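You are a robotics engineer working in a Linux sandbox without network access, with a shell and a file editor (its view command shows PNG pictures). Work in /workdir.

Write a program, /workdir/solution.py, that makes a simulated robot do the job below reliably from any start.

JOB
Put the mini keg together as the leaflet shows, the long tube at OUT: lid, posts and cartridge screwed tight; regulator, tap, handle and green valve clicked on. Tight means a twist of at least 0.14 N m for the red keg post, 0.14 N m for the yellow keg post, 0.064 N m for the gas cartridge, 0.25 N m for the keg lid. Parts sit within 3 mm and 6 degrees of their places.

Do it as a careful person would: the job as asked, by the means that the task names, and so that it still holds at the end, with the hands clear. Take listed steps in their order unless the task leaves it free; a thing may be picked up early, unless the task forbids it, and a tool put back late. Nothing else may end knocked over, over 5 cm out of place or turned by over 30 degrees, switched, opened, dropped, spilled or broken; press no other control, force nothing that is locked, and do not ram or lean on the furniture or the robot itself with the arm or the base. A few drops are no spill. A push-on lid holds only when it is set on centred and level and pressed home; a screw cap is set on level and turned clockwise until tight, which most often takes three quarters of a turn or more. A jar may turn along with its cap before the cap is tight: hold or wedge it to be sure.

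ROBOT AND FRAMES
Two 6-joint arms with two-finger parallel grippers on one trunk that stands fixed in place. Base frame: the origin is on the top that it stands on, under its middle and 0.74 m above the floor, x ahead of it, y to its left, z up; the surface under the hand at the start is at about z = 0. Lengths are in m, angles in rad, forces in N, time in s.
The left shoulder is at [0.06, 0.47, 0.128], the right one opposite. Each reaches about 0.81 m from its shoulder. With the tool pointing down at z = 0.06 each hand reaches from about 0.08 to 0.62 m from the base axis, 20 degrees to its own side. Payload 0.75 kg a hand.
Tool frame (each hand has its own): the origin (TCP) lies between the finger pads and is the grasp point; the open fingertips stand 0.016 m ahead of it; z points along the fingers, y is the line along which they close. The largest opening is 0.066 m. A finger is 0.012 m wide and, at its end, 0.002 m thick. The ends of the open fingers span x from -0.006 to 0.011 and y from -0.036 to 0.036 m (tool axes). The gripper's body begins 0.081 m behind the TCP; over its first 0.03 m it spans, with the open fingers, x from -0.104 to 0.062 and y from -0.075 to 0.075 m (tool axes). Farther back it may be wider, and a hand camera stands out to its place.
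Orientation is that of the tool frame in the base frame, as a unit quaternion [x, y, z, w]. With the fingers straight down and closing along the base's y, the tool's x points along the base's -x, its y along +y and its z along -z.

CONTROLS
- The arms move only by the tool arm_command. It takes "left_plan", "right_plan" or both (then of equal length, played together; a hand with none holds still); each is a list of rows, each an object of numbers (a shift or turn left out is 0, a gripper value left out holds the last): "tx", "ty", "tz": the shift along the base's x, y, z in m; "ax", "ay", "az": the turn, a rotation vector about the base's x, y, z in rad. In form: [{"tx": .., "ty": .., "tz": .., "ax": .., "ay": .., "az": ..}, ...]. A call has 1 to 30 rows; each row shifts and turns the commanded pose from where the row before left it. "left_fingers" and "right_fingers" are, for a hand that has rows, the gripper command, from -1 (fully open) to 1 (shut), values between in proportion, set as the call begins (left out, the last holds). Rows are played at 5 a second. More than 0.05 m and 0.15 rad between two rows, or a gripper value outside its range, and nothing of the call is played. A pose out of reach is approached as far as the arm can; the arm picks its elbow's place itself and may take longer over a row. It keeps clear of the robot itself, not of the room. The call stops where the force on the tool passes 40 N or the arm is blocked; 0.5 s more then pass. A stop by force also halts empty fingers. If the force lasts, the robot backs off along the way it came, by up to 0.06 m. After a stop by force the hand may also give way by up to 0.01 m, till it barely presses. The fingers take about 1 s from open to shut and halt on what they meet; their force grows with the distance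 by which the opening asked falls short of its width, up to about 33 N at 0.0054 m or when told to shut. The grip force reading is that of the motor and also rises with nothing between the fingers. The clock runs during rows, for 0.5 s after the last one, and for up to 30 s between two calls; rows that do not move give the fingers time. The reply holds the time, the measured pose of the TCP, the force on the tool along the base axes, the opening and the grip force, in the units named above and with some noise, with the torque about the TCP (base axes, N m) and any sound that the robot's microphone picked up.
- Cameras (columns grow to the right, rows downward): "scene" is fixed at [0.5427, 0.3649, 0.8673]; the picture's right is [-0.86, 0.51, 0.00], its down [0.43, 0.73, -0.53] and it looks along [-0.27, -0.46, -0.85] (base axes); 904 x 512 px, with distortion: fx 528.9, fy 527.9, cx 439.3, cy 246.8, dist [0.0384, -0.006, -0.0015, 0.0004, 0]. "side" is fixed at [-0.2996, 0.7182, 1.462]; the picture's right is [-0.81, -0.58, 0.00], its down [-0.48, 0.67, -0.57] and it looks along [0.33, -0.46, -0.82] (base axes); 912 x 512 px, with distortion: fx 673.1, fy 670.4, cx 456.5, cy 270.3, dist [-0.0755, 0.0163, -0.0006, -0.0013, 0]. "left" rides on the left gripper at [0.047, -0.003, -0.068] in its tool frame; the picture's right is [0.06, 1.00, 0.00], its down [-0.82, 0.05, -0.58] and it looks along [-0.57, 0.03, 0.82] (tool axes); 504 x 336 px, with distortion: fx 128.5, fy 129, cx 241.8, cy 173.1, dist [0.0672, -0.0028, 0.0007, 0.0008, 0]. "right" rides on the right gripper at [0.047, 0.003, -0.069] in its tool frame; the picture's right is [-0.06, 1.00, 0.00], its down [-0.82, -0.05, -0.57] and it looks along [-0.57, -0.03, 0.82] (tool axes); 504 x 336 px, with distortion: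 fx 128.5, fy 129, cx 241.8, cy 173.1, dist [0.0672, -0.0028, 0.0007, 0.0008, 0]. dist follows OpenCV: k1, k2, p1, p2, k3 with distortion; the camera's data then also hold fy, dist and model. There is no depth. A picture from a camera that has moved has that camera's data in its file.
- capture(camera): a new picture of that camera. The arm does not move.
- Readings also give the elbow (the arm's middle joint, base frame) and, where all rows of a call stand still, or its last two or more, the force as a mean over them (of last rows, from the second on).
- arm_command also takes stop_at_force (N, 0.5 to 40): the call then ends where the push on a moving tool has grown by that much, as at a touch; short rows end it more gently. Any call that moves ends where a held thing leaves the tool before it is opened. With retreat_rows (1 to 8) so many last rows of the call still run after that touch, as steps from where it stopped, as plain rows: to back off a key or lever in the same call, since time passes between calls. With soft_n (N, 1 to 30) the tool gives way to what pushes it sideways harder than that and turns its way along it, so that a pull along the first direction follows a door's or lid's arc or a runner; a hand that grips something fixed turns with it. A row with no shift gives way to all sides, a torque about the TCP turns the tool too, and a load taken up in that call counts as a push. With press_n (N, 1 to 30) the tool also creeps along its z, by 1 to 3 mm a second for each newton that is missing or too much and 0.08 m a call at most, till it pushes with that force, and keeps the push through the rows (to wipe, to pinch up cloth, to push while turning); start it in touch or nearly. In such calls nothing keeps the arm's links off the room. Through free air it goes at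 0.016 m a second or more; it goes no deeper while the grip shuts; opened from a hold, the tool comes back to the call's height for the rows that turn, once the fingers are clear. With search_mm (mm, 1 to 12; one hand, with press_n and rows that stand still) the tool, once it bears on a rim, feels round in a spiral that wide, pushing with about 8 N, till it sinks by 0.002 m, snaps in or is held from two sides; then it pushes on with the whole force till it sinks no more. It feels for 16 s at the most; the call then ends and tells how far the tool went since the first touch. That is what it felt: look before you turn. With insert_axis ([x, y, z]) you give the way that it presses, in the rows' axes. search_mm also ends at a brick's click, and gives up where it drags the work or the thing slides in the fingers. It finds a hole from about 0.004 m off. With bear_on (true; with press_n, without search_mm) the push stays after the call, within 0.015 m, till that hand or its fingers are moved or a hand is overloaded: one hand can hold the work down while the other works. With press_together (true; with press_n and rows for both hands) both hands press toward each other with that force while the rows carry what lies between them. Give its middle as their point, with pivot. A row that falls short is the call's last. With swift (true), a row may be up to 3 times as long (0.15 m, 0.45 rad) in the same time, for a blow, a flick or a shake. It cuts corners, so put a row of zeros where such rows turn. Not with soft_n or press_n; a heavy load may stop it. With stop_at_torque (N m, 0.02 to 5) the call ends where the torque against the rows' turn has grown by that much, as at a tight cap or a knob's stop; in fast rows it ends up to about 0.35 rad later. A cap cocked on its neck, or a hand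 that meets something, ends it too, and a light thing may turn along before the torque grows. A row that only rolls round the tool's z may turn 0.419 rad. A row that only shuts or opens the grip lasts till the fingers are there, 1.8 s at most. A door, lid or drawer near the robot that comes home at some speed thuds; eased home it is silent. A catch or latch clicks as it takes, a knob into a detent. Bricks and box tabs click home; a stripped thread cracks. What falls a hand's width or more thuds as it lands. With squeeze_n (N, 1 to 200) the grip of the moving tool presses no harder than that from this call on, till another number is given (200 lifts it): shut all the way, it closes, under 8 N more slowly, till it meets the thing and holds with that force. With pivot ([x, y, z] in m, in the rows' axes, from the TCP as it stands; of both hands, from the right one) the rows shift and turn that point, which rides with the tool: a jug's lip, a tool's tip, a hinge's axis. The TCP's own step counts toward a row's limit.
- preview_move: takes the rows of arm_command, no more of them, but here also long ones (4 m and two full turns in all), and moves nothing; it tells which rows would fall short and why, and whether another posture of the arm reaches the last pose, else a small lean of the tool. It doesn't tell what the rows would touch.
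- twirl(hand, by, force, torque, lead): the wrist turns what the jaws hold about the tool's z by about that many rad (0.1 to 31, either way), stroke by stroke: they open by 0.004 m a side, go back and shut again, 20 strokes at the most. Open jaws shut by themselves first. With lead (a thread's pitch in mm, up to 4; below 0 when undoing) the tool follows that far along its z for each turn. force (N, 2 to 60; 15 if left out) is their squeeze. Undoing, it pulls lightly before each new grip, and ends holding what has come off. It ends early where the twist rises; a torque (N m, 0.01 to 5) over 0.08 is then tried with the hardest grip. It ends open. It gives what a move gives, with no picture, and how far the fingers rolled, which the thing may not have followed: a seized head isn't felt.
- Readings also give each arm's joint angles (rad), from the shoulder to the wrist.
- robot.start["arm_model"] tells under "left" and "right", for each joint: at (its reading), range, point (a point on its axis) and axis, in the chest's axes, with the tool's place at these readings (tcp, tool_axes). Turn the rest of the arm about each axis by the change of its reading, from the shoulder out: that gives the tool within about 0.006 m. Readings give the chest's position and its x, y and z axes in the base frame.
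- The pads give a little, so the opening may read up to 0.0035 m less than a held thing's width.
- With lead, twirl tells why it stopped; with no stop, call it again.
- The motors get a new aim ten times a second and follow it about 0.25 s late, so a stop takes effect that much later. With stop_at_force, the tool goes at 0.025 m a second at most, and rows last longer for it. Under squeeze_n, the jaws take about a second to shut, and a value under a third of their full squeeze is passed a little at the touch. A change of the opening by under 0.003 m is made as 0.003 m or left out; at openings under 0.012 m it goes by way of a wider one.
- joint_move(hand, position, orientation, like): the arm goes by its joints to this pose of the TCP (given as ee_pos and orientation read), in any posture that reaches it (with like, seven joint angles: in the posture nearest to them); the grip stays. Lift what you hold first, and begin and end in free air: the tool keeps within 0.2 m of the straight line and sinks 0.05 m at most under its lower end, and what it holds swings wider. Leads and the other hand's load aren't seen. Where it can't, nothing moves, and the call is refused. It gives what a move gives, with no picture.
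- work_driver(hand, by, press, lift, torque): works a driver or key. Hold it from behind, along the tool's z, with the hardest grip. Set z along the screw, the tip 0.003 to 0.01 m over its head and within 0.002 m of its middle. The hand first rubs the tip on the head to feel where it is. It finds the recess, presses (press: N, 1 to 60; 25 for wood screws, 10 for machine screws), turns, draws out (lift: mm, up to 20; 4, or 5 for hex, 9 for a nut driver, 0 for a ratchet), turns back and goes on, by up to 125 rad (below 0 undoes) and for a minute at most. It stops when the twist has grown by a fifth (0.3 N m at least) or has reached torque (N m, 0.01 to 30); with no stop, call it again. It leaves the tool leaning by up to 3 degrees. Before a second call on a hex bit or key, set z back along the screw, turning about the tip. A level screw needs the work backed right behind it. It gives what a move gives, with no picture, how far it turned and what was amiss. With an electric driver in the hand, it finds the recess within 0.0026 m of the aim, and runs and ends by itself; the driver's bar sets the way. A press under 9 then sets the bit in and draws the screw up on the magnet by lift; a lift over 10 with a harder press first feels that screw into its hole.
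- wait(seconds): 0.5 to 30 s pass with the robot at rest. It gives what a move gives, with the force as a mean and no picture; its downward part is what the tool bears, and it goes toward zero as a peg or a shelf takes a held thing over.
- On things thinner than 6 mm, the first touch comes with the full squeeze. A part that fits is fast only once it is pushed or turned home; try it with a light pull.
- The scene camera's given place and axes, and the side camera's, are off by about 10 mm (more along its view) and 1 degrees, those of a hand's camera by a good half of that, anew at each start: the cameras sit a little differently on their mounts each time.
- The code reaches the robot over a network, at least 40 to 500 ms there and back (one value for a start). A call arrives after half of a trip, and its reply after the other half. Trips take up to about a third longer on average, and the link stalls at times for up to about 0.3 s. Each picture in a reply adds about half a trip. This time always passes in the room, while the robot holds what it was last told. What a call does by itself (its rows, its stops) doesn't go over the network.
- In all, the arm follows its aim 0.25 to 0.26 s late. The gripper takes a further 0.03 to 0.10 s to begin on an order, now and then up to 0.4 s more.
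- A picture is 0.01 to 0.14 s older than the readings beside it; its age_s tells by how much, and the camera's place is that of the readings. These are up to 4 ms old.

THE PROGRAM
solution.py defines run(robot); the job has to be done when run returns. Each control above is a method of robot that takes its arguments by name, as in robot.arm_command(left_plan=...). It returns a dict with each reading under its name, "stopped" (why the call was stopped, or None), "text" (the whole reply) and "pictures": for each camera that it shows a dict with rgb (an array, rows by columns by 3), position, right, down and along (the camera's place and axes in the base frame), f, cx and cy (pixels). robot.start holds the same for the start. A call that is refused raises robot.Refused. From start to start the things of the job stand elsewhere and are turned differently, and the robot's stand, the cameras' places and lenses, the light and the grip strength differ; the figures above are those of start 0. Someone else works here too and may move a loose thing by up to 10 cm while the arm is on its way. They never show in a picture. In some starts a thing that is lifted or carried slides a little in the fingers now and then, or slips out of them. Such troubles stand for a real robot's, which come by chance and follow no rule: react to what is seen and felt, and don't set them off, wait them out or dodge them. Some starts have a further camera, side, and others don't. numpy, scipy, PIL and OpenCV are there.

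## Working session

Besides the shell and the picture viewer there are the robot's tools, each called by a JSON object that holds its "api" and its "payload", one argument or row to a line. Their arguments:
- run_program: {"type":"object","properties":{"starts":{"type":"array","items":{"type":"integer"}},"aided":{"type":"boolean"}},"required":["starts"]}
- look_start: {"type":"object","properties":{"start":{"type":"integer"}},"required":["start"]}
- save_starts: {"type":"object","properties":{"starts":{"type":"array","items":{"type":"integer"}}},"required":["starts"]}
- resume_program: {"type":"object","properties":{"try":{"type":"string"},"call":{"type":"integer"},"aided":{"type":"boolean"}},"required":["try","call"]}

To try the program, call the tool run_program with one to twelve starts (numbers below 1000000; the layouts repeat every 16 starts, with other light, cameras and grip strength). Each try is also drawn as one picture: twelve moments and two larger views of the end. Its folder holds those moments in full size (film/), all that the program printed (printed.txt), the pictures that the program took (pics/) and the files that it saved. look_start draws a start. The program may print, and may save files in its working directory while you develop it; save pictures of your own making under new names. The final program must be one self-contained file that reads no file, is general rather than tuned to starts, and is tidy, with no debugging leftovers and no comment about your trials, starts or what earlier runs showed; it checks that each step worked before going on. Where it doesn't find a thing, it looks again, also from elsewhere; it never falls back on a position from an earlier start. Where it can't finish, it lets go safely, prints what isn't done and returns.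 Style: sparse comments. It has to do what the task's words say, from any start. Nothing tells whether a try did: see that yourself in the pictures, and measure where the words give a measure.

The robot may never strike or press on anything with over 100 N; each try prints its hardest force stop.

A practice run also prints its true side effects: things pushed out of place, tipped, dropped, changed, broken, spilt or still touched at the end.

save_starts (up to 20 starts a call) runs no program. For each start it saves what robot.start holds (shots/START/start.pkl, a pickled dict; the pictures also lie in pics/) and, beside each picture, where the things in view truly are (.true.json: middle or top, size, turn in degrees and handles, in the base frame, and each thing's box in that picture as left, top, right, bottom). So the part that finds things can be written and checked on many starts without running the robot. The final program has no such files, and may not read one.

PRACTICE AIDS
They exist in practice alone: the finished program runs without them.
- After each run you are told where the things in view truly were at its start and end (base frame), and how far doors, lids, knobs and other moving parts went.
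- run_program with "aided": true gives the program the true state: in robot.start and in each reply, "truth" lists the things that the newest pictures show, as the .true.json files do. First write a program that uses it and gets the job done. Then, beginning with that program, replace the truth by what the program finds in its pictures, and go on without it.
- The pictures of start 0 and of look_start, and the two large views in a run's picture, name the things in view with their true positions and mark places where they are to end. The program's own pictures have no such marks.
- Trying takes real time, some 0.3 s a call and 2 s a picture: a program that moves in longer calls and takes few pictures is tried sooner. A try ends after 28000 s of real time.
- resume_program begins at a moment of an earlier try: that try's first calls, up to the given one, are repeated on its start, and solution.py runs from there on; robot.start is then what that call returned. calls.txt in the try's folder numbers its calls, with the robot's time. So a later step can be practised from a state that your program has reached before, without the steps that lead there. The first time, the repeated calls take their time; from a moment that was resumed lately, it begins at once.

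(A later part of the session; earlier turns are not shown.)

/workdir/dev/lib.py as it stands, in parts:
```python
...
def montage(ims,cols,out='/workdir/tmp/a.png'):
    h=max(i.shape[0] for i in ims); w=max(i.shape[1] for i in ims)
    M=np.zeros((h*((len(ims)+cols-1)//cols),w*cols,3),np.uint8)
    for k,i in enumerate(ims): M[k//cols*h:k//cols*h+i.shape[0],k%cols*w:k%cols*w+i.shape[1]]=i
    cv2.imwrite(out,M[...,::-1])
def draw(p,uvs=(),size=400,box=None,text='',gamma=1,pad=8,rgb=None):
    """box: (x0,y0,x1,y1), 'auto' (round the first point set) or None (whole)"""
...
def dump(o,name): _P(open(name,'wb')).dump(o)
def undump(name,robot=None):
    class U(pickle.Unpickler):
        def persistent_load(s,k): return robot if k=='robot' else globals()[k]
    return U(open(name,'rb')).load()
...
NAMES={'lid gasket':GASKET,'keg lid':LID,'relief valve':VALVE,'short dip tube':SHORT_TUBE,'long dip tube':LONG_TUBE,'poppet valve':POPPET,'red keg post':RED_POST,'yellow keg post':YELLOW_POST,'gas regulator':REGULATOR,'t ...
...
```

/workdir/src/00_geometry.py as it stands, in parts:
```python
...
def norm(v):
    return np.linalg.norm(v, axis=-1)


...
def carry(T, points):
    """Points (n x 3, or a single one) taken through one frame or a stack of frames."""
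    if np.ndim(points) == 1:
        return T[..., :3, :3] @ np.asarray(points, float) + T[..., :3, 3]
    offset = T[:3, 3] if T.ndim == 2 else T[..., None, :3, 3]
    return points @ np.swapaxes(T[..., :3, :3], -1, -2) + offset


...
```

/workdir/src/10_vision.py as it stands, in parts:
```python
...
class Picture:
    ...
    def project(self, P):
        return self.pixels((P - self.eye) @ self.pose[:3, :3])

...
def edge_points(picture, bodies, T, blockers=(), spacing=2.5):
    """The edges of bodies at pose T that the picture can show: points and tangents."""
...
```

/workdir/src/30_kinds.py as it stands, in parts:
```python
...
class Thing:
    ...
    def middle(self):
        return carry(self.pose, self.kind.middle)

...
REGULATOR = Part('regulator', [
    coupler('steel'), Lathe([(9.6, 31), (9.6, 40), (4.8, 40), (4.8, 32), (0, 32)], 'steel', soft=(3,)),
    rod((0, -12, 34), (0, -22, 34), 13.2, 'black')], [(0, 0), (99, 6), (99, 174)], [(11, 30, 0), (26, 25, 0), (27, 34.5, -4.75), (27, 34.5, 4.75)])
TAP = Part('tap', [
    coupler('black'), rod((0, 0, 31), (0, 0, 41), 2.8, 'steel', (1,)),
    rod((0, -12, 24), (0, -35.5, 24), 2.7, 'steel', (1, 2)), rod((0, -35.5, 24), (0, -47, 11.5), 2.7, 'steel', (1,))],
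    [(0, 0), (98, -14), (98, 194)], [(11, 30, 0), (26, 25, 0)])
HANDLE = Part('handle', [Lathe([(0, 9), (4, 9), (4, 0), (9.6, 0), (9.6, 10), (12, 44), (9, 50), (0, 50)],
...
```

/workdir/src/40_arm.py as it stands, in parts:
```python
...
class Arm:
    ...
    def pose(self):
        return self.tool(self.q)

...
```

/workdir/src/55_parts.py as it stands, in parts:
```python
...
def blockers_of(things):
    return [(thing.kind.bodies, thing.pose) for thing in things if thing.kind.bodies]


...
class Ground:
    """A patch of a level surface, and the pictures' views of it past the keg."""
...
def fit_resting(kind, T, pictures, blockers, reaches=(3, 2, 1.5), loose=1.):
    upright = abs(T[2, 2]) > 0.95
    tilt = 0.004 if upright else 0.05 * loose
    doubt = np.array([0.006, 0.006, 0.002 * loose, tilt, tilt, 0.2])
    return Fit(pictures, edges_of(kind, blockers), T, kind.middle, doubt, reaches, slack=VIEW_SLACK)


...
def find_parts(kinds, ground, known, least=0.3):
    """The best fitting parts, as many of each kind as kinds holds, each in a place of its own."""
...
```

{"api": "run_program", "payload": {
  "starts": [32,33,34,36,38,39,43,45]
}}

```text
start 32: the program ran to its end; ended at 383 s after 179 calls; force stops 0; side effects: none; picture: runs/027_start32/film.png
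truly, at the start (base frame, m): mini keg middle [0.326, -0.062, 0.063], turned -90.0 degrees; short dip tube middle [0.519, 0.19, 0.018], turned -118.0 degrees; long dip tube middle [0.419, 0.212, 0.057], turned -100.0 degrees; poppet valve middle [0.361, 0.274, 0.013], turned -21.0 degrees; poppet valve middle [0.138, 0.19, 0.013], turned 131.0 degrees; lid gasket middle [0.328, -0.399, 0.003], turned 13.0 degrees; keg lid middle [0.258, -0.274, 0.007], turned 99.0 degrees; relief valve middle [0.459, -0.069, 0.009], turned 28.0 degrees; red keg post middle [0.312, 0.104, 0.013], turned -96.0 degrees; yellow keg post middle [0.283, -0.196, 0.013], turned 162.0 degrees; gas regulator middle [0.173, 0.004, 0.014], turned 138.0 degrees; tap coupler middle [0.175, -0.093, 0.01], turned -13.0 degrees; tap handle middle [0.356, -0.291, 0.011], turned -148.0 degrees; gas cartridge middle [0.253, 0.101, 0.036], turned -80.0 degrees; cartridge block middle [0.253, 0.101, 0.015], turned -80.0 degrees; valve block middle [0.428, -0.2, 0.008], turned -90.0 degrees
truly, at the end (base frame, m): mini keg middle [0.326, -0.062, 0.063], turned -90.0 degrees; short dip tube middle [0.519, 0.19, 0.018], turned -118.0 degrees; long dip tube middle [0.419, 0.212, 0.057], turned -100.0 degrees; poppet valve middle [0.361, 0.274, 0.013], turned -21.0 degrees; poppet valve middle [0.138, 0.19, 0.013], turned 131.0 degrees; lid gasket middle [0.328, -0.399, 0.003], turned 13.0 degrees; keg lid middle [0.258, -0.274, 0.007], turned 99.0 degrees; relief valve middle [0.459, -0.069, 0.009], turned 28.0 degrees; red keg post middle [0.312, 0.104, 0.013], turned -96.0 degrees; yellow keg post middle [0.283, -0.196, 0.013], turned 162.0 degrees; gas regulator middle [0.173, 0.004, 0.014],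 turned 138.0 degrees; tap coupler middle [0.175, -0.093, 0.01], turned -13.0 degrees; tap handle middle [0.356, -0.291, 0.011], turned -148.0 degrees; gas cartridge middle [0.253, 0.101, 0.036], turned -80.0 degrees; white lead middle [0.329, 0.384, 0.003]; red lead middle [0.4, 0.384, 0.003]

start 33: the program ran to its end; ended at 350 s after 173 calls; force stops 0; side effects: none; picture: runs/027_start33/film.png
truly, at the start (base frame, m): mini keg middle [0.416, -0.153, 0.063], turned -97.0 degrees; short dip tube middle [0.435, 0.191, 0.018], turned 60.0 degrees; long dip tube middle [0.455, 0.121, 0.057], turned -88.0 degrees; poppet valve middle [0.391, 0.016, 0.013], turned 36.0 degrees; poppet valve middle [0.236, -0.015, 0.013], turned -91.0 degrees; lid gasket middle [0.25, -0.453, 0.003], turned 3.0 degrees; keg lid middle [0.427, -0.377, 0.007], turned -68.0 degrees; relief valve middle [0.236, -0.357, 0.009], turned 27.0 degrees; red keg post middle [0.332, 0.032, 0.013], turned -79.0 degrees; yellow keg post middle [0.264, -0.262, 0.013], turned 52.0 degrees; gas regulator middle [0.144, -0.169, 0.014], turned 154.0 degrees; tap coupler middle [0.487, -0.52, 0.01], turned 20.0 degrees; tap handle middle [0.268, -0.125, 0.011], turned -136.0 degrees; gas cartridge middle [0.325, 0.113, 0.036], turned -60.0 degrees; pear brew jar middle [0.482, 0.482, 0.061], turned -90.0 degrees; white plug middle [0.359, 0.381, 0.006], turned -180.0 degrees
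truly, at the end (base frame, m): mini keg middle [0.416, -0.153, 0.063], turned -97.0 degrees; short dip tube middle [0.435, 0.191, 0.018], turned 60.0 degrees; long dip tube middle [0.455, 0.121, 0.057], turned -88.0 degrees; poppet valve middle [0.391, 0.016, 0.013], turned 36.0 degrees; poppet valve middle [0.236, -0.015, 0.013], turned -91.0 degrees; lid gasket middle [0.25, -0.453, 0.003], turned 3.0 degrees; keg lid middle [0.427, -0.377, 0.007], turned -68.0 degrees; relief valve middle [0.236, -0.357, 0.009], turned 27.0 degrees; red keg post middle [0.332, 0.032, 0.013], turned -79.0 degrees; yellow keg post middle [0.264, -0.262, 0.013], turned 52.0 degrees; gas regulator middle [0.144, -0.169, 0.014], turned 154.0 degrees; tap coupler middle [0.487, -0.52, 0.01], turned 20.0 degrees; tap handle middle [0.268, -0.125, 0.011], turned -136.0 degrees; gas cartridge middle [0.325, 0.113, 0.036], turned -60.0 degrees; red lead middle [0.45, 0.284, 0.003]; blue lead middle [0.523, 0.284, 0.003]

start 34: the program ran to its end; ended at 338 s after 167 calls; force stops 0; side effects: none; picture: runs/027_start34/film.png
truly, at the start (base frame, m): mini keg middle [0.327, -0.052, 0.063], turned -87.0 degrees; short dip tube middle [0.402, 0.2, 0.022], turned -95.0 degrees; long dip tube middle [0.405, 0.236, 0.057], turned -95.0 degrees; poppet valve middle [0.484, 0.227, 0.013], turned -59.0 degrees; poppet valve middle [0.417, 0.299, 0.013], turned -62.0 degrees; lid gasket middle [0.131, -0.066, 0.003], turned 152.0 degrees; keg lid middle [0.212, -0.377, 0.007], turned 72.0 degrees; relief valve middle [0.165, -0.061, 0.01], turned 6.0 degrees; red keg post middle [0.314, 0.124, 0.013], turned -9.0 degrees; yellow keg post middle [0.219, -0.297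, 0.013], turned -42.0 degrees; gas regulator middle [0.286, 0.196, 0.014], turned 42.0 degrees; tap coupler middle [0.448, -0.326, 0.01], turned 19.0 degrees; tap handle middle [0.181, -0.199, 0.011], turned -108.0 degrees; gas cartridge middle [0.11, 0.173, 0.009], turned 35.0 degrees; pear brew jar middle [0.432, 0.582, 0.061], turned -90.0 degrees; red plug middle [0.381, 0.481, 0.007], turned -180.0 degrees
truly, at the end (base frame, m): mini keg middle [0.327, -0.052, 0.063], turned -87.0 degrees; short dip tube middle [0.402, 0.2, 0.022], turned -95.0 degrees; long dip tube middle [0.405, 0.236, 0.057], turned -95.0 degrees; poppet valve middle [0.484, 0.227, 0.013], turned -59.0 degrees; poppet valve middle [0.417, 0.299, 0.013], turned -62.0 degrees; lid gasket middle [0.131, -0.066, 0.003], turned 152.0 degrees; keg lid middle [0.212, -0.377, 0.007], turned 72.0 degrees; relief valve middle [0.165, -0.061, 0.01], turned 6.0 degrees; red keg post middle [0.314, 0.124, 0.013], turned -9.0 degrees; yellow keg post middle [0.219, -0.297, 0.013], turned -42.0 degrees; gas regulator middle [0.286, 0.196, 0.014], turned 42.0 degrees; tap coupler middle [0.448, -0.326, 0.01], turned 19.0 degrees; tap handle middle [0.181, -0.199, 0.011], turned -108.0 degrees; gas cartridge middle [0.11, 0.173, 0.009], turned 35.0 degrees; blue lead middle [0.473, 0.384, 0.003]; red lead middle [0.4, 0.384, 0.003]

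start 36: the program ran to its end; ended at 429 s after 174 calls; force stops 0; side effects: none; picture: runs/027_start36/film.png
truly, at the start (base frame, m): mini keg middle [0.275, -0.119, 0.063], turned -89.0 degrees; short dip tube middle [0.265, 0.059, 0.018], turned 92.0 degrees; long dip tube middle [0.422, 0.062, 0.057], turned -94.0 degrees; poppet valve middle [0.348, 0.068, 0.013], turned 28.0 degrees; lid gasket middle [0.419, -0.117, 0.003], turned -6.0 degrees; keg lid middle [0.276, -0.36, 0.007], turned 94.0 degrees; relief valve middle [0.471, -0.145, 0.009], turned -13.0 degrees; red keg post middle [0.287, 0.012, 0.017], turned -77.0 degrees; yellow keg post middle [0.129, -0.141, 0.013], turned -153.0 degrees; gas regulator middle [0.537, 0.115, 0.014], turned -112.0 degrees; tap coupler middle [0.173, -0.357, 0.01], turned -161.0 degrees; tap handle middle [0.296, -0.453, 0.011], turned 177.0 degrees; gas cartridge middle [0.128, -0.037, 0.009], turned 179.0 degrees; pear brew jar middle [0.432, 0.532, 0.061], turned -90.0 degrees; red plug middle [0.381, 0.431, 0.007], turned -180.0 degrees; red plug middle [0.421, 0.431, 0.007], turned -180.0 degrees
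truly, at the end (base frame, m): mini keg middle [0.275, -0.119, 0.063], turned -89.0 degrees; short dip tube middle [0.265, 0.059, 0.018], turned 92.0 degrees; long dip tube middle [0.422, 0.062, 0.057], turned -94.0 degrees; poppet valve middle [0.348, 0.068, 0.013], turned 28.0 degrees; poppet valve middle [0.355, -0.274, 0.013], turned 34.0 degrees; lid gasket middle [0.419, -0.117, 0.003], turned -6.0 degrees; keg lid middle [0.276, -0.36, 0.007], turned 94.0 degrees; relief valve middle [0.471, -0.145, 0.009], turned -13.0 degrees; red keg post middle [0.287, 0.012, 0.017], turned -77.0 degrees; yellow keg post middle [0.129, -0.141, 0.013], turned -153.0 degrees; gas regulator middle [0.537, 0.115, 0.014], turned -112.0 degrees; tap coupler middle [0.173, -0.357, 0.01], turned -161.0 degrees; tap handle middle [0.296, -0.453, 0.011], turned 177.0 degrees; gas cartridge middle [0.128, 0.052, 0.009], turned -102.0 degrees; tube block middle [0.417, 0.008, 0.011], turned -94.0 degrees; blue lead middle [0.473, 0.334, 0.003]

start 38: the program ran to its end; ended at 376 s after 171 calls; force stops 0; side effects: none; picture: runs/027_start38/film.png
truly, at the start (base frame, m): mini keg middle [0.349, -0.107, 0.063], turned -88.0 degrees; short dip tube middle [0.303, 0.155, 0.018], turned -27.0 degrees; long dip tube middle [0.454, 0.134, 0.057], turned -91.0 degrees; poppet valve middle [0.223, 0.139, 0.013], turned 0.0 degrees; poppet valve middle [0.492, -0.205, 0.013], turned 148.0 degrees; lid gasket middle [0.522, -0.427, 0.003], turned -64.0 degrees; keg lid middle [0.342, -0.308, 0.007], turned 9.0 degrees; relief valve middle [0.395, -0.435, 0.009], turned 72.0 degrees; red keg post middle [0.363, 0.064, 0.013], turned 130.0 degrees;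 yellow keg post middle [0.176, -0.19, 0.013], turned 10.0 degrees; gas regulator middle [0.2, -0.115, 0.014], turned -63.0 degrees; tap coupler middle [0.256, -0.387, 0.01], turned -140.0 degrees; tap handle middle [0.423, -0.33, 0.011], turned -46.0 degrees; gas cartridge middle [0.152, -0.023, 0.009], turned -37.0 degrees; pear brew jar middle [0.482, 0.532, 0.061], turned -90.0 degrees; white plug middle [0.399, 0.431, 0.006], turned -180.0 degrees
truly, at the end (base frame, m): mini keg middle [0.349, -0.107, 0.063], turned -88.0 degrees; short dip tube middle [0.303, 0.155, 0.018], turned -27.0 degrees; long dip tube middle [0.454, 0.134, 0.057], turned -91.0 degrees; poppet valve middle [0.223, 0.139, 0.013], turned 0.0 degrees; poppet valve middle [0.492, -0.205, 0.013], turned 148.0 degrees; lid gasket middle [0.522, -0.427, 0.003], turned -64.0 degrees; keg lid middle [0.342, -0.308, 0.007], turned 9.0 degrees; relief valve middle [0.395, -0.435, 0.009], turned 72.0 degrees; red keg post middle [0.363, 0.064, 0.013], turned 130.0 degrees; yellow keg post middle [0.176, -0.19, 0.013], turned 10.0 degrees; gas regulator middle [0.2, -0.115, 0.014], turned -63.0 degrees; tap coupler middle [0.256, -0.387, 0.01], turned -140.0 degrees; tap handle middle [0.423, -0.33, 0.011], turned -46.0 degrees; gas cartridge middle [0.152, -0.023, 0.009], turned -37.0 degrees; cartridge block middle [0.268, 0.1, 0.015], turned -90.0 degrees; tube block middle [0.454, 0.08, 0.011], turned -91.0 degrees

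start 39: the program ran to its end; ended at 480 s after 178 calls; force stops 0; side effects: none; picture: runs/027_start39/film.png
truly, at the start (base frame, m): mini keg middle [0.274, -0.083, 0.063], turned -166.0 degrees; short dip tube middle [0.278, 0.226, 0.018], turned -1.0 degrees; long dip tube middle [0.408, 0.211, 0.057], turned -87.0 degrees; poppet valve middle [0.43, 0.239, 0.013], turned -162.0 degrees; poppet valve middle [0.428, -0.24, 0.013], turned 77.0 degrees; lid gasket middle [0.109, -0.243, 0.003], turned 162.0 degrees; keg lid middle [0.228, -0.303, 0.007], turned -94.0 degrees; relief valve middle [0.457, -0.106, 0.009], turned -90.0 degrees; red keg post middle [0.298, 0.09, 0.013], turned 16.0 degrees; yellow keg post middle [0.129, -0.066, 0.013], turned -179.0 degrees; gas regulator middle [0.143, 0.264, 0.014], turned -63.0 degrees; tap coupler middle [0.301, -0.416, 0.01], turned -17.0 degrees; tap handle middle [0.342, -0.304, 0.011], turned 130.0 degrees; gas cartridge middle [0.163, 0.066, 0.009], turned 168.0 degrees; valve block middle [0.428, -0.2, 0.008], turned -90.0 degrees; cartridge block middle [0.218, 0.15, 0.015], turned -90.0 degrees
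truly, at the end (base frame, m): mini keg middle [0.274, -0.083, 0.063], turned -166.0 degrees; short dip tube middle [0.278, 0.226, 0.018], turned -1.0 degrees; long dip tube middle [0.408, 0.211, 0.057], turned -87.0 degrees; poppet valve middle [0.43, 0.239, 0.013], turned -162.0 degrees; poppet valve middle [0.428, -0.24, 0.013], turned 77.0 degrees; lid gasket middle [0.109, -0.243, 0.003], turned 162.0 degrees; keg lid middle [0.228, -0.303, 0.007], turned -94.0 degrees; relief valve middle [0.457, -0.106, 0.009], turned -90.0 degrees; yellow keg post middle [0.129, -0.066, 0.013], turned -179.0 degrees; gas regulator middle [0.143, 0.264, 0.014], turned -63.0 degrees; tap coupler middle [0.301, -0.416, 0.01], turned -17.0 degrees; tap handle middle [0.342, -0.304, 0.011], turned 130.0 degrees; gas cartridge middle [0.163, 0.066, 0.009], turned 168.0 degrees; cartridge block middle [0.218, 0.15, 0.015], turned -90.0 degrees; white lead middle [0.329, 0.384, 0.003]; tube block middle [0.412, 0.157, 0.011], turned -87.0 degrees

start 43: the program ran to its end; ended at 421 s after 172 calls; force stops 0; side effects: none; picture: runs/027_start43/film.png
truly, at the start (base frame, m): mini keg middle [0.241, -0.024, 0.063], turned -88.0 degrees; short dip tube middle [0.437, 0.281, 0.018], turned -116.0 degrees; long dip tube middle [0.425, 0.147, 0.057], turned -82.0 degrees; poppet valve middle [0.221, 0.209, 0.013], turned -86.0 degrees; poppet valve middle [0.205, -0.158, 0.013], turned -30.0 degrees; lid gasket middle [0.473, -0.394, 0.003], turned 156.0 degrees; keg lid middle [0.316, -0.223, 0.007], turned 72.0 degrees; relief valve middle [0.46, -0.277, 0.009], turned 141.0 degrees; red keg post middle [0.281, 0.166, 0.013], turned 104.0 degrees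; yellow keg post middle [0.338, -0.153, 0.017], turned -104.0 degrees; gas regulator middle [0.406, 0.22, 0.014], turned 36.0 degrees; tap coupler middle [0.108, -0.259, 0.01], turned 141.0 degrees; tap handle middle [0.444, -0.136, 0.011], turned 176.0 degrees; gas cartridge middle [0.179, 0.153, 0.036], turned -101.0 degrees; tube block middle [0.432, 0.094, 0.011], turned -82.0 degrees; cartridge block middle [0.179, 0.153, 0.015], turned -101.0 degrees
truly, at the end (base frame, m): mini keg middle [0.241, -0.024, 0.063], turned -88.0 degrees; short dip tube middle [0.437, 0.281, 0.018], turned -116.0 degrees; long dip tube middle [0.425, 0.147, 0.057], turned -82.0 degrees; poppet valve middle [0.221, 0.209, 0.013], turned -86.0 degrees; poppet valve middle [0.205, -0.158, 0.013], turned -30.0 degrees; lid gasket middle [0.473, -0.394, 0.003], turned 156.0 degrees; keg lid middle [0.316, -0.223, 0.007], turned 72.0 degrees; relief valve middle [0.46, -0.277, 0.009], turned 141.0 degrees; red keg post middle [0.281, 0.166, 0.013], turned 104.0 degrees; yellow keg post middle [0.338, -0.153, 0.017], turned -104.0 degrees; gas regulator middle [0.406, 0.22, 0.014], turned 36.0 degrees; tap coupler middle [0.108, -0.259, 0.01], turned 141.0 degrees; tap handle middle [0.444, -0.136, 0.011], turned 176.0 degrees; gas cartridge middle [0.179, 0.153, 0.036], turned -101.0 degrees; blue lead middle [0.473, 0.383, 0.003]; red lead middle [0.4, 0.384, 0.003]

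start 45: the program ran to its end; ended at 360 s after 170 calls; force stops 0; side effects: none; picture: runs/027_start45/film.png
truly, at the start (base frame, m): mini keg middle [0.318, -0.063, 0.063], turned -95.0 degrees; short dip tube middle [0.283, 0.162, 0.018], turned 46.0 degrees; long dip tube middle [0.401, 0.218, 0.057], turned -76.0 degrees; poppet valve middle [0.233, 0.094, 0.013], turned -20.0 degrees; poppet valve middle [0.446, -0.078, 0.013], turned -179.0 degrees; lid gasket middle [0.248, -0.366, 0.003], turned 140.0 degrees; keg lid middle [0.248, -0.274, 0.007], turned -65.0 degrees; relief valve middle [0.242, -0.377, 0.01], turned 9.0 degrees; red keg post middle [0.303, 0.072, 0.013], turned 150.0 degrees; yellow keg post middle [0.115, -0.102, 0.013], turned 20.0 degrees; gas regulator middle [0.161, 0.046, 0.014], turned 111.0 degrees; tap coupler middle [0.527, -0.349, 0.01], turned -15.0 degrees; tap handle middle [0.131, -0.243, 0.011], turned 114.0 degrees; gas cartridge middle [0.212, 0.235, 0.009], turned -64.0 degrees; pear brew jar middle [0.432, 0.582, 0.061], turned -90.0 degrees; red plug middle [0.381, 0.481, 0.007], turned -180.0 degrees
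truly, at the end (base frame, m): mini keg middle [0.318, -0.063, 0.063], turned -95.0 degrees; short dip tube middle [0.283, 0.162, 0.018], turned 46.0 degrees; long dip tube middle [0.401, 0.218, 0.057], turned -76.0 degrees; poppet valve middle [0.233, 0.094, 0.013], turned -20.0 degrees; poppet valve middle [0.446, -0.078, 0.013], turned -179.0 degrees; lid gasket middle [0.248, -0.366, 0.003], turned 140.0 degrees; keg lid middle [0.248, -0.274, 0.007], turned -65.0 degrees; relief valve middle [0.242, -0.377, 0.01], turned 9.0 degrees; red keg post middle [0.303, 0.072, 0.013], turned 150.0 degrees; yellow keg post middle [0.115, -0.102, 0.013], turned 20.0 degrees; gas regulator middle [0.161, 0.046, 0.014], turned 111.0 degrees; tap coupler middle [0.527, -0.349, 0.01], turned -15.0 degrees; tap handle middle [0.131, -0.243, 0.011], turned 114.0 degrees; gas cartridge middle [0.163, 0.249, 0.009], turned -153.0 degrees; cartridge block middle [0.218, 0.15, 0.015], turned -90.0 degrees; white lead middle [0.329, 0.384, 0.003]
```

```bash
cd /workdir; cat runs/027*/log.txt | grep -v calib; cat > tmp/c1.py <<'E'
import sys; sys.path.insert(0,'/workdir/dev')
from lib import *
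import collections
R=collections.defaultdict(list); t0=time.time()
for f in sorted(glob.glob('runs/027*/close.pkl')):
    S=undump(f); w=S['w']; keg=S['keg']; s=f.split('start')[1][:2]
    for t,pics in S['close']:
        kind=NAMES[t['name']]; c=np.array(t['centre'])
        if len(sys.argv)>1 and not any(a in kind.name for a in sys.argv[1:]): continue
        known=[x for x in w.things if not isinstance(x.kind,Part)]
        G=Ground(pics,c[:2]-.045,c[:2]+.045,keg=keg)
        r=find_parts([kind],G,known,0.05)
        if not r: R[kind.name].append(f'{s}:none({len(pics)})'); continue
        p=r[0]; tilt=np.arccos(p.pose[2,2])/DEG; low=carry(p.pose,kind.skin)[:,2].min()
        second=max([g.score for g in G.guesses if abs(g.pose[2,2]-p.pose[2,2])>.5]+[0])
        R[kind.name].append(f"{s}:{p.score:.2f}/{second:.2f} d{norm(p.middle[:2]-c[:2])*1e3:.0f} z{low*1e3:.0f}"+(f" TILT{tilt:.0f}/{t['tilt']}" if abs(tilt-t['tilt'])>5 else ''))
for k,v in R.items(): print(k,' | '.join(v))
print(time.time()-t0)
E
python3 tmp/c1.py
```

```text
gasket 32:0.83/0.00 d7 z0 | 33:0.79/0.00 d3 z0 | 34:0.76/0.00 d2 z1 | 36:0.46/0.00 d5 z-3 | 38:0.76/0.00 d4 z2 | 39:0.69/0.00 d3 z-0 | 43:0.79/0.00 d3 z2 | 45:0.74/0.00 d3 z1
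handle 32:0.65/0.14 d6 z2 | 33:0.69/0.22 d3 z1 | 34:0.66/0.12 d2 z1 | 36:0.65/0.10 d3 z2 | 38:0.72/0.21 d4 z2 | 39:0.66/0.27 d5 z3 | 43:0.68/0.21 d3 z2 | 45:0.59/0.22 d2 z0
lid 32:0.66/0.00 d6 z0 | 33:0.71/0.00 d3 z1 | 34:0.71/0.00 d2 z-1 | 36:0.64/0.00 d3 z-0 | 38:0.66/0.00 d5 z0 | 39:0.70/0.00 d5 z0 | 43:0.64/0.00 d4 z1 | 45:0.69/0.00 d3 z1
yellow post 32:0.68/0.30 d6 z1 | 33:0.64/0.30 d3 z2 | 34:0.60/0.31 d3 z1 | 36:0.60/0.32 d4 z1 | 38:0.62/0.36 d2 z-1 | 39:0.63/0.36 d2 z0 | 43:0.75/0.46 d2 z2 | 45:0.63/0.33 d1 z1
tap 32:0.37/0.20 d20 z0 | 33:0.33/0.20 d13 z1 | 34:0.34/0.20 d15 z-1 | 36:0.27/0.24 d13 z-0 | 38:0.35/0.20 d17 z1 | 39:0.34/0.26 d10 z-2 | 43:0.23/0.22 d22 z-3 TILT0/98 | 45:0.34/0.22 d20 z0
green valve 32:0.68/0.60 d6 z1 | 33:0.63/0.44 d2 z1 | 34:0.56/0.46 d3 z2 TILT89/64 | 36:0.66/0.47 d3 z2 | 38:0.68/0.49 d4 z3 | 39:0.72/0.57 d5 z3 | 43:0.77/0.48 d3 z3 | 45:0.64/0.51 d3 z3 TILT92/97
regulator 32:0.45/0.28 d2 z1 | 33:0.54/0.31 d5 z-1 | 34:0.54/0.32 d8 z1 | 36:0.56/0.30 d7 z3 | 38:0.52/0.29 d6 z-0 | 39:0.53/0.30 d4 z-0 | 43:0.56/0.31 d3 z-0 | 45:0.49/0.30 d3 z2
cartridge 32:0.62/0.00 d4 z2 | 33:0.65/0.00 d1 z4 | 34:0.80/0.00 d4 z1 | 36:none(3) | 38:0.82/0.13 d3 z-0 | 39:0.79/0.15 d0 z1 | 43:0.70/0.00 d1 z5 | 45:0.72/0.09 d48 z1
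red post 32:0.64/0.39 d4 z2 | 33:0.69/0.37 d1 z1 | 34:0.71/0.34 d3 z1 | 36:0.75/0.41 d4 z1 | 38:0.67/0.32 d5 z0 | 39:0.76/0.34 d2 z1 | 43:0.65/0.33 d1 z0 | 45:0.70/0.34 d4 z1
short tube 32:0.54/0.25 d5 z1 | 33:0.70/0.22 d1 z1 | 34:none(3) | 36:0.72/0.33 d3 z1 | 38:0.72/0.29 d4 z0 | 39:0.72/0.17 d1 z0 | 43:0.74/0.28 d3 z0 | 45:0.69/0.26 d3 z1
poppet 32:0.67/0.19 d2 z1 | 32:0.64/0.32 d4 z4 | 33:0.62/0.25 d2 z0 | 33:0.47/0.18 d2 z2 | 34:0.53/0.20 d4 z2 | 34:0.49/0.37 d4 z2 | 36:0.50/0.17 d4 z3 | 36:0.56/0.17 d4 z2 | 38:0.56/0.31 d4 z3 | 38:0.56/0.17 d4 z2 | 39:0.51/0.20 d5 z3 | 39:0.58/0.00 d2 z2 | 43:0.63/0.22 d3 z2 | 43:0.57/0.21 d1 z1 | 45:0.58/0.21 d3 z3 | 45:0.63/0.19 d2 z2
long tube 32:0.45/0.09 d3 z0 | 33:0.43/0.00 d1 z2 | 34:0.52/0.23 d4 z2 | 36:0.43/0.05 d4 z1 | 38:0.55/0.18 d4 z1 | 39:0.35/0.16 d7 z0 | 43:0.50/0.12 d4 z1 | 45:0.45/0.00 d4 z0
89.54984092712402
```

```bash
cd /workdir; cat dev/shape.py | head -80; cat > tmp/c2.py <<'E'
import sys; sys.path.insert(0,'/workdir/dev')
from lib import *
# collects (kind, pose, pictures, blockers) for all close views
out=[]
for f in sorted(glob.glob('runs/027*/close.pkl')):
    S=undump(f); w=S['w']; keg=S['keg']; s=f.split('start')[1][:2]
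    for t,pics in S['close']:
        kind=NAMES[t['name']]; c=np.array(t['centre'])
        known=[x for x in w.things if not isinstance(x.kind,Part)]
        G=Ground(pics,c[:2]-.045,c[:2]+.045,keg=keg)
        find_parts([kind],G,known,0.05)
        g=[g for g in G.guesses if abs(np.arccos(np.clip(g.pose[2,2],-1,1))/DEG-t['tilt'])<30 and g.score>0]
        for p in pics: p.arm=None
        out.append(dict(s=s,kind=kind,t=t,pose=max(g,key=lambda g:g.score).pose if g else None,pics=pics,known=known,keg=keg))
dump(out,'tmp/close.pkl')
E
python3 tmp/c2.py; cat > tmp/c3.py <<'E'
import sys; sys.path.insert(0,'/workdir/dev')
from lib import *
D=[d for d in undump('tmp/close.pkl') if sys.argv[1] in d['kind'].name and d['pose'] is not None]
a=int(sys.argv[2]); ims=[]
for d in D[a:a+int(sys.argv[3])]:
    fit=fit_resting(d['kind'],d['pose'],d['pics'],blockers_of(d['known']))
    for p in d['pics']:
        u=p.project(carry(fit.pose,d['kind'].skin)); lo,hi=u.min(0),u.max(0); r=(hi-lo).max()/2+5; c=(lo+hi)/2; box=np.r_[c-r,c+r]
        ims+=[draw(p,(),260,box,d['s'],gamma=.7),draw(p,[p.project(edge_points(p,d['kind'].bodies,fit.pose,spacing=2)[0])],260,box,f'{fit.score:.2f}',gamma=.7)]
montage(ims,6)
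E
python3 tmp/c3.py tap 0 4
```

```text
import sys; sys.path.insert(0,'/workdir/dev')
from lib import *
def rod(a,b,r,**k):
    a,b=np.array(a,float),np.array(b,float); z=unit(b-a); R=rotation(unit(np.cross(UP,z))*angle_between(UP,z))
    return Lathe([(0,0),(r,0),(r,norm(b-a)),(0,norm(b-a))],frame(R,a*MM),**k)
def coupler(p): return [(0,14),(p['br'],14),(p['br'],1),(p['br2'],0),(15,0),(15,p['h1']),(p['r2'],p['h1']),(p['r2'],p['h2'])]
M={
 'regul':(dict(br=9.4,br2=10.5,h1=18,r2=12,h2=32,r3=9.5,h3=40,b3=4,gy0=12,gy1=22,gz=35,gr=12),
   lambda p:[Lathe(coupler(p)+[(p['r3'],p['h2']),(p['r3'],p['h3']),(p['b3'],p['h3']),(p['b3'],32),(0,32)],soft=(1,2,11,12)),rod((0,-p['gy0'],p['gz']),(0,-p['gy1'],p['gz']),p['gr'])],(0,-3.5,23.5)),
 'coupl':(dict(br=9.4,br2=10.5,h1=18,r2=12,h2=32,r3=2.8,h3=41,z0=24,y1=35,z1=24,y2=47,z2=12,sr=3),
   lambda p:[Lathe(coupler(p)+[(p['r3'],p['h2']),(p['r3'],p['h3']),(0,p['h3'])],soft=(1,2)),rod((0,-11,p['z0']),(0,-p['y1'],p['z1']),p['sr'],soft=(1,2)),rod((0,-p['y1'],p['z1']),(0,-p['y2'],p['z2']),p['sr'],soft=(1,))],(0,-17.5,20.5)),
 'post':(dict(br=8,r1=13,h1=16,r2=9,hr=26,c=1,h=33,b=3),
   lambda p:[Lathe([(0,14),(p['br'],14),(p['br'],0),(p['r1'],0),(p['r1'],p['h1']),(p['r2'],p['h1']),(p['r2'],p['h']-p['c']),(p['r2']-p['c'],p['h']),(p['b'],p['h']),(p['b'],20),(0,20)],soft=(1,7,9))],(0,0,16.5)),
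 'relief':(dict(r0=4.5,h0=6,r=9,c=1,h=22),
   lambda p:[Lathe([(0,0),(p['r0'],0),(p['r0'],p['h0']),(p['r'],p['h0']),(p['r'],p['h']-p['c']),(p['r']-p['c'],p['h']),(0,p['h'])],soft=(5,))],(0,0,11)),
 'handle':(dict(b=3.5,r0=9,h0=11,r1=12,h1=43,r2=9,h=50),
   lambda p:[Lathe([(0,9),(p['b'],9),(p['b'],0),(p['r0'],0),(p['r0'],p['h0']),(p['r1'],p['h1']),(p['r2'],p['h']),(0,p['h'])],soft=(1,))],(0,0,25)),
 'cartr':(dict(r0=3.5,h0=9,r=9,h1=20,h2=58,r2=5,h=64),
   lambda p:[Lathe([(0,0),(p['r0'],0),(p['r0'],p['h0']),(p['r'],p['h1']),(p['r'],p['h2']),(p['r2'],p['h']),(0,p['h'])],soft=(2,3,4))],(0,0,32)),
 'poppet':(dict(r0=2.5,h0=6,r=5,h1=19,r2=3,h2=22,h=25),
   lambda p:[Lathe([(0,0),(p['r0'],0),(p['r0'],p['h0']),(p['r'],p['h0']),(p['r'],p['h1']),(p['r2'],p['h2']),(p['r2'],p['h']),(0,p['h'])],soft=(2,5))],(0,0,12.5)),
 'short':(dict(r=4,t=2,R=7,b=3,h=36),
   lambda p:[Lathe([(0,0),(p['r'],0),(p['r'],p['h']-p['t']),(p['R'],p['h']-p['t']),(p['R'],p['h']),(p['b'],p['h']),(p['b'],10),(0,10)],soft=(2,6))],(0,0,18)),
 'keg lid':(dict(R=27,h=14,b=5),
   lambda p:[Lathe([(p['b'],0),(p['R'],0),(p['R'],p['h']),(p['b'],p['h']),(p['b'],0)],soft=(0,4))],(0,0,7)),
 'gasket':(dict(R=27,h=6,b=20),
   lambda p:[Lathe([(p['b'],0),(p['R'],0),(p['R'],p['h']),(p['b'],p['h']),(p['b'],0)],soft=(4,))],(0,0,3)),
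}
C=[]
for s in (1,4,7,11):
    S=undump(f'runs/009_start{s}/state.pkl')
    for p in S['close']: p.start=s; C.append(p)
def cost(bodies,inst):
    tot=0;n=0
    for pics,T,_ in inst:
        for p in pics:
            P,t=edge_points(p,bodies,T,spacing=1.2)
            uv,nr=edge_normals(p,P,t); o,g=nearest_edges(p,uv,nr,1.5)
            w=np.clip(g/.2,0,1)**2; tot+=(w*np.exp(-(o/.6)**2)).sum(); n+=len(o)
    return tot/n
for name in sys.argv[1].split(','):
    par,make,mid=M[name]; mid=np.array(mid)*MM; groups={}
    for p in C:
        if name in p.subject['name']: groups.setdefault((p.start,tuple(p.subject['centre'])),[]).append(p)
    inst=[]; B=make(par); ed=lambda p,T:edge_points(p,B,T,spacing=1.5)
    for (s,c),pics in groups.items():
        t=pics[0].subject
        if len(pics)<2: continue
        best=None
        for yaw in np.arange(0,360,20)*DEG if t['tilt']>30 else [0]:
            for roll in (0,np.pi) if name in('regul','coupl') else (0,):
                R=turn(Z,yaw)@turn(Y,t['tilt']*DEG)@turn(Z,roll)
                f=Fit(pics,ed,frame(R,c-R@mid),mid,np.repeat([.003,.1 if t['tilt']>30 else .002],3),(5,4,3,2),slack=(.3*MM,.002))
                if best is None or f.score>best.score: best=f
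        inst.append([pics,best.pose,t])
    for it in range(4):
        for k in par:
            for d in (.5,.2) if it<2 else (.2,.1):
                for _ in range(6):
                    cs=[cost(make({**par,k:par[k]+e}),inst) for e in (0,-d,d)]; j=np.argmax(cs)
                    par[k]+=(0,-d,d)[j]
                    if j==0: break
        B=make(par); out=[]
        for i in inst:
            f=Fit(i[0],ed,i[1],mid,np.repeat([.003,.1 if i[2]['tilt']>30 else .002],3),(2,1.5),slack=(.3*MM,.002)); i[1]=f.pose; out.append(f)
    print(name,{k:round(v,1) for k,v in par.items()})
    ims=[]
    for (pics,T,t),f in zip(inst,out):
        print('  ',pics[0].start,pics[0].arm.side[0],f'score {f.score:.2f}',((carry(T,mid)-t['centre'])*1e3).round(1),'tilt',round(angle_between(T[:3,2],UP)/DEG),t['tilt'],'hd',round(np.arctan2(T[1,2],T[0,2])/DEG),'xyaw',round(np.arctan2(T[1,0],T[0,0])/DEG),'y',T[2,1].round(2),t['yaw'])
        ims+=[draw(p,[p.project(edge_points(p,B,T)[0])],240,'auto',gamma=.7) for p in pics]
    montage(ims,6,f'tmp/shape_{name[:4]}.png')
```

View /workdir/tmp/a.png

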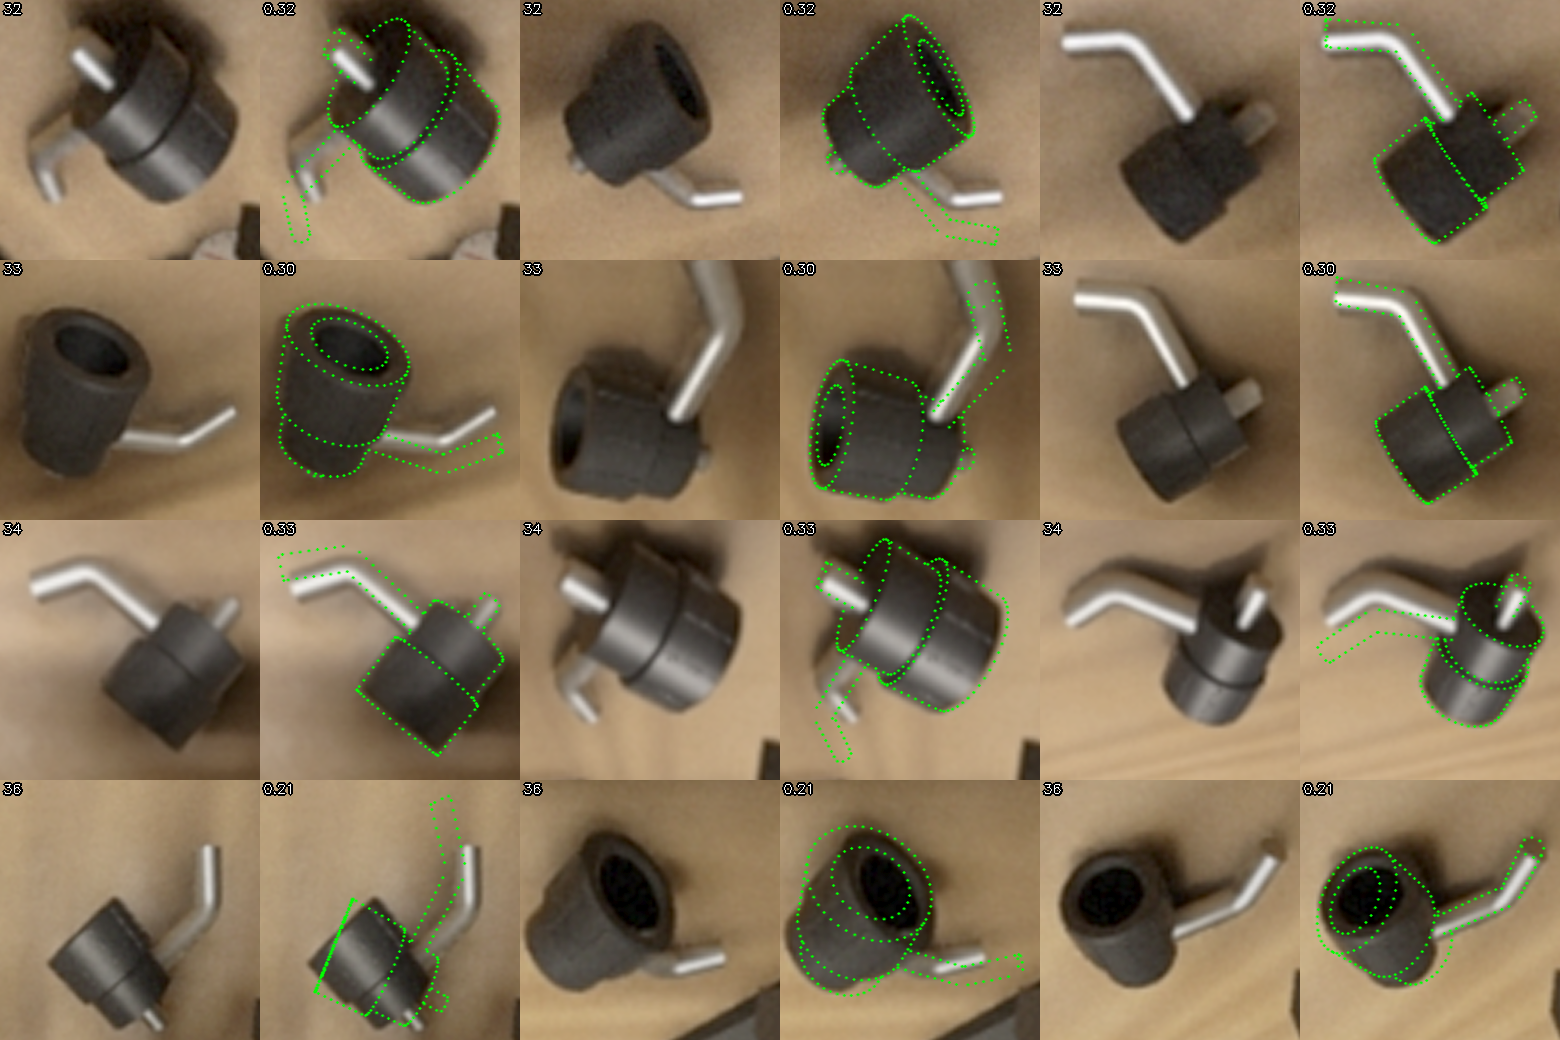

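```bash
cd /workdir; sed -i 's/(98, -14), (98, 194)/(98, 14), (98, 166)/' src/30_kinds.py; cat > tmp/c4.py <<'E'
import sys; sys.path.insert(0,'/workdir/dev')
from lib import *
D=undump('tmp/close.pkl')
for d in D:
    kind=d['kind']
    if kind not in (TAP,REGULATOR): continue
    c=np.array(d['t']['centre']); G=Ground(d['pics'],c[:2]-.045,c[:2]+.045,keg=d['keg'])
    p=find_parts([kind],G,d['known'],0.05)[0]
    f=fit_resting(kind,p.pose,d['pics'],blockers_of(d['known']),(3,2,2,1.5),loose=4); T=d['pose']=f.pose
    print(d['s'],kind.name,f'{p.score:.2f}',np.round(p.detail,2),f'{f.score:.2f}','tilt',round(np.arccos(T[2,2])/DEG),'roll',round(np.arctan2(T[2,1],-T[2,0])/DEG),'axis z',round(carry(T,UP*.009)[2]*1e3,1))
dump(D,'tmp/close.pkl')
E
python3 tmp/c4.py;  python3 tmp/c3.py regul 0 3
```

```text
32 tap 0.41 [0.56 0.32] 0.34 tilt 95 roll 162 axis z 15.5
32 regulator 0.45 [0.61 0.36] 0.43 tilt 97 roll -173 axis z 16.8
33 tap 0.43 [0.64 0.31] 0.31 tilt 94 roll 162 axis z 17.2
33 regulator 0.54 [0.64 0.48] 0.53 tilt 97 roll -173 axis z 15.4
34 tap 0.44 [0.58 0.36] 0.37 tilt 98 roll 166 axis z 14.8
34 regulator 0.54 [0.62 0.5 ] 0.51 tilt 97 roll -174 axis z 17.0
36 tap 0.49 [0.63 0.4 ] 0.40 tilt 96 roll 167 axis z 16.5
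36 regulator 0.56 [0.69 0.47] 0.52 tilt 101 roll -172 axis z 19.4
38 tap 0.43 [0.53 0.36] 0.37 tilt 102 roll 168 axis z 17.4
38 regulator 0.52 [0.63 0.45] 0.50 tilt 97 roll -172 axis z 16.1
39 tap 0.49 [0.7  0.36] 0.40 tilt 99 roll 169 axis z 17.9
39 regulator 0.53 [0.58 0.51] 0.55 tilt 97 roll -173 axis z 14.7
43 tap 0.49 [0.6  0.42] 0.44 tilt 95 roll 169 axis z 16.1
43 regulator 0.56 [0.59 0.55] 0.57 tilt 98 roll -173 axis z 15.5
45 tap 0.41 [0.53 0.33] 0.35 tilt 94 roll 165 axis z 16.5
45 regulator 0.49 [0.61 0.42] 0.44 tilt 99 roll -172 axis z 17.5
```

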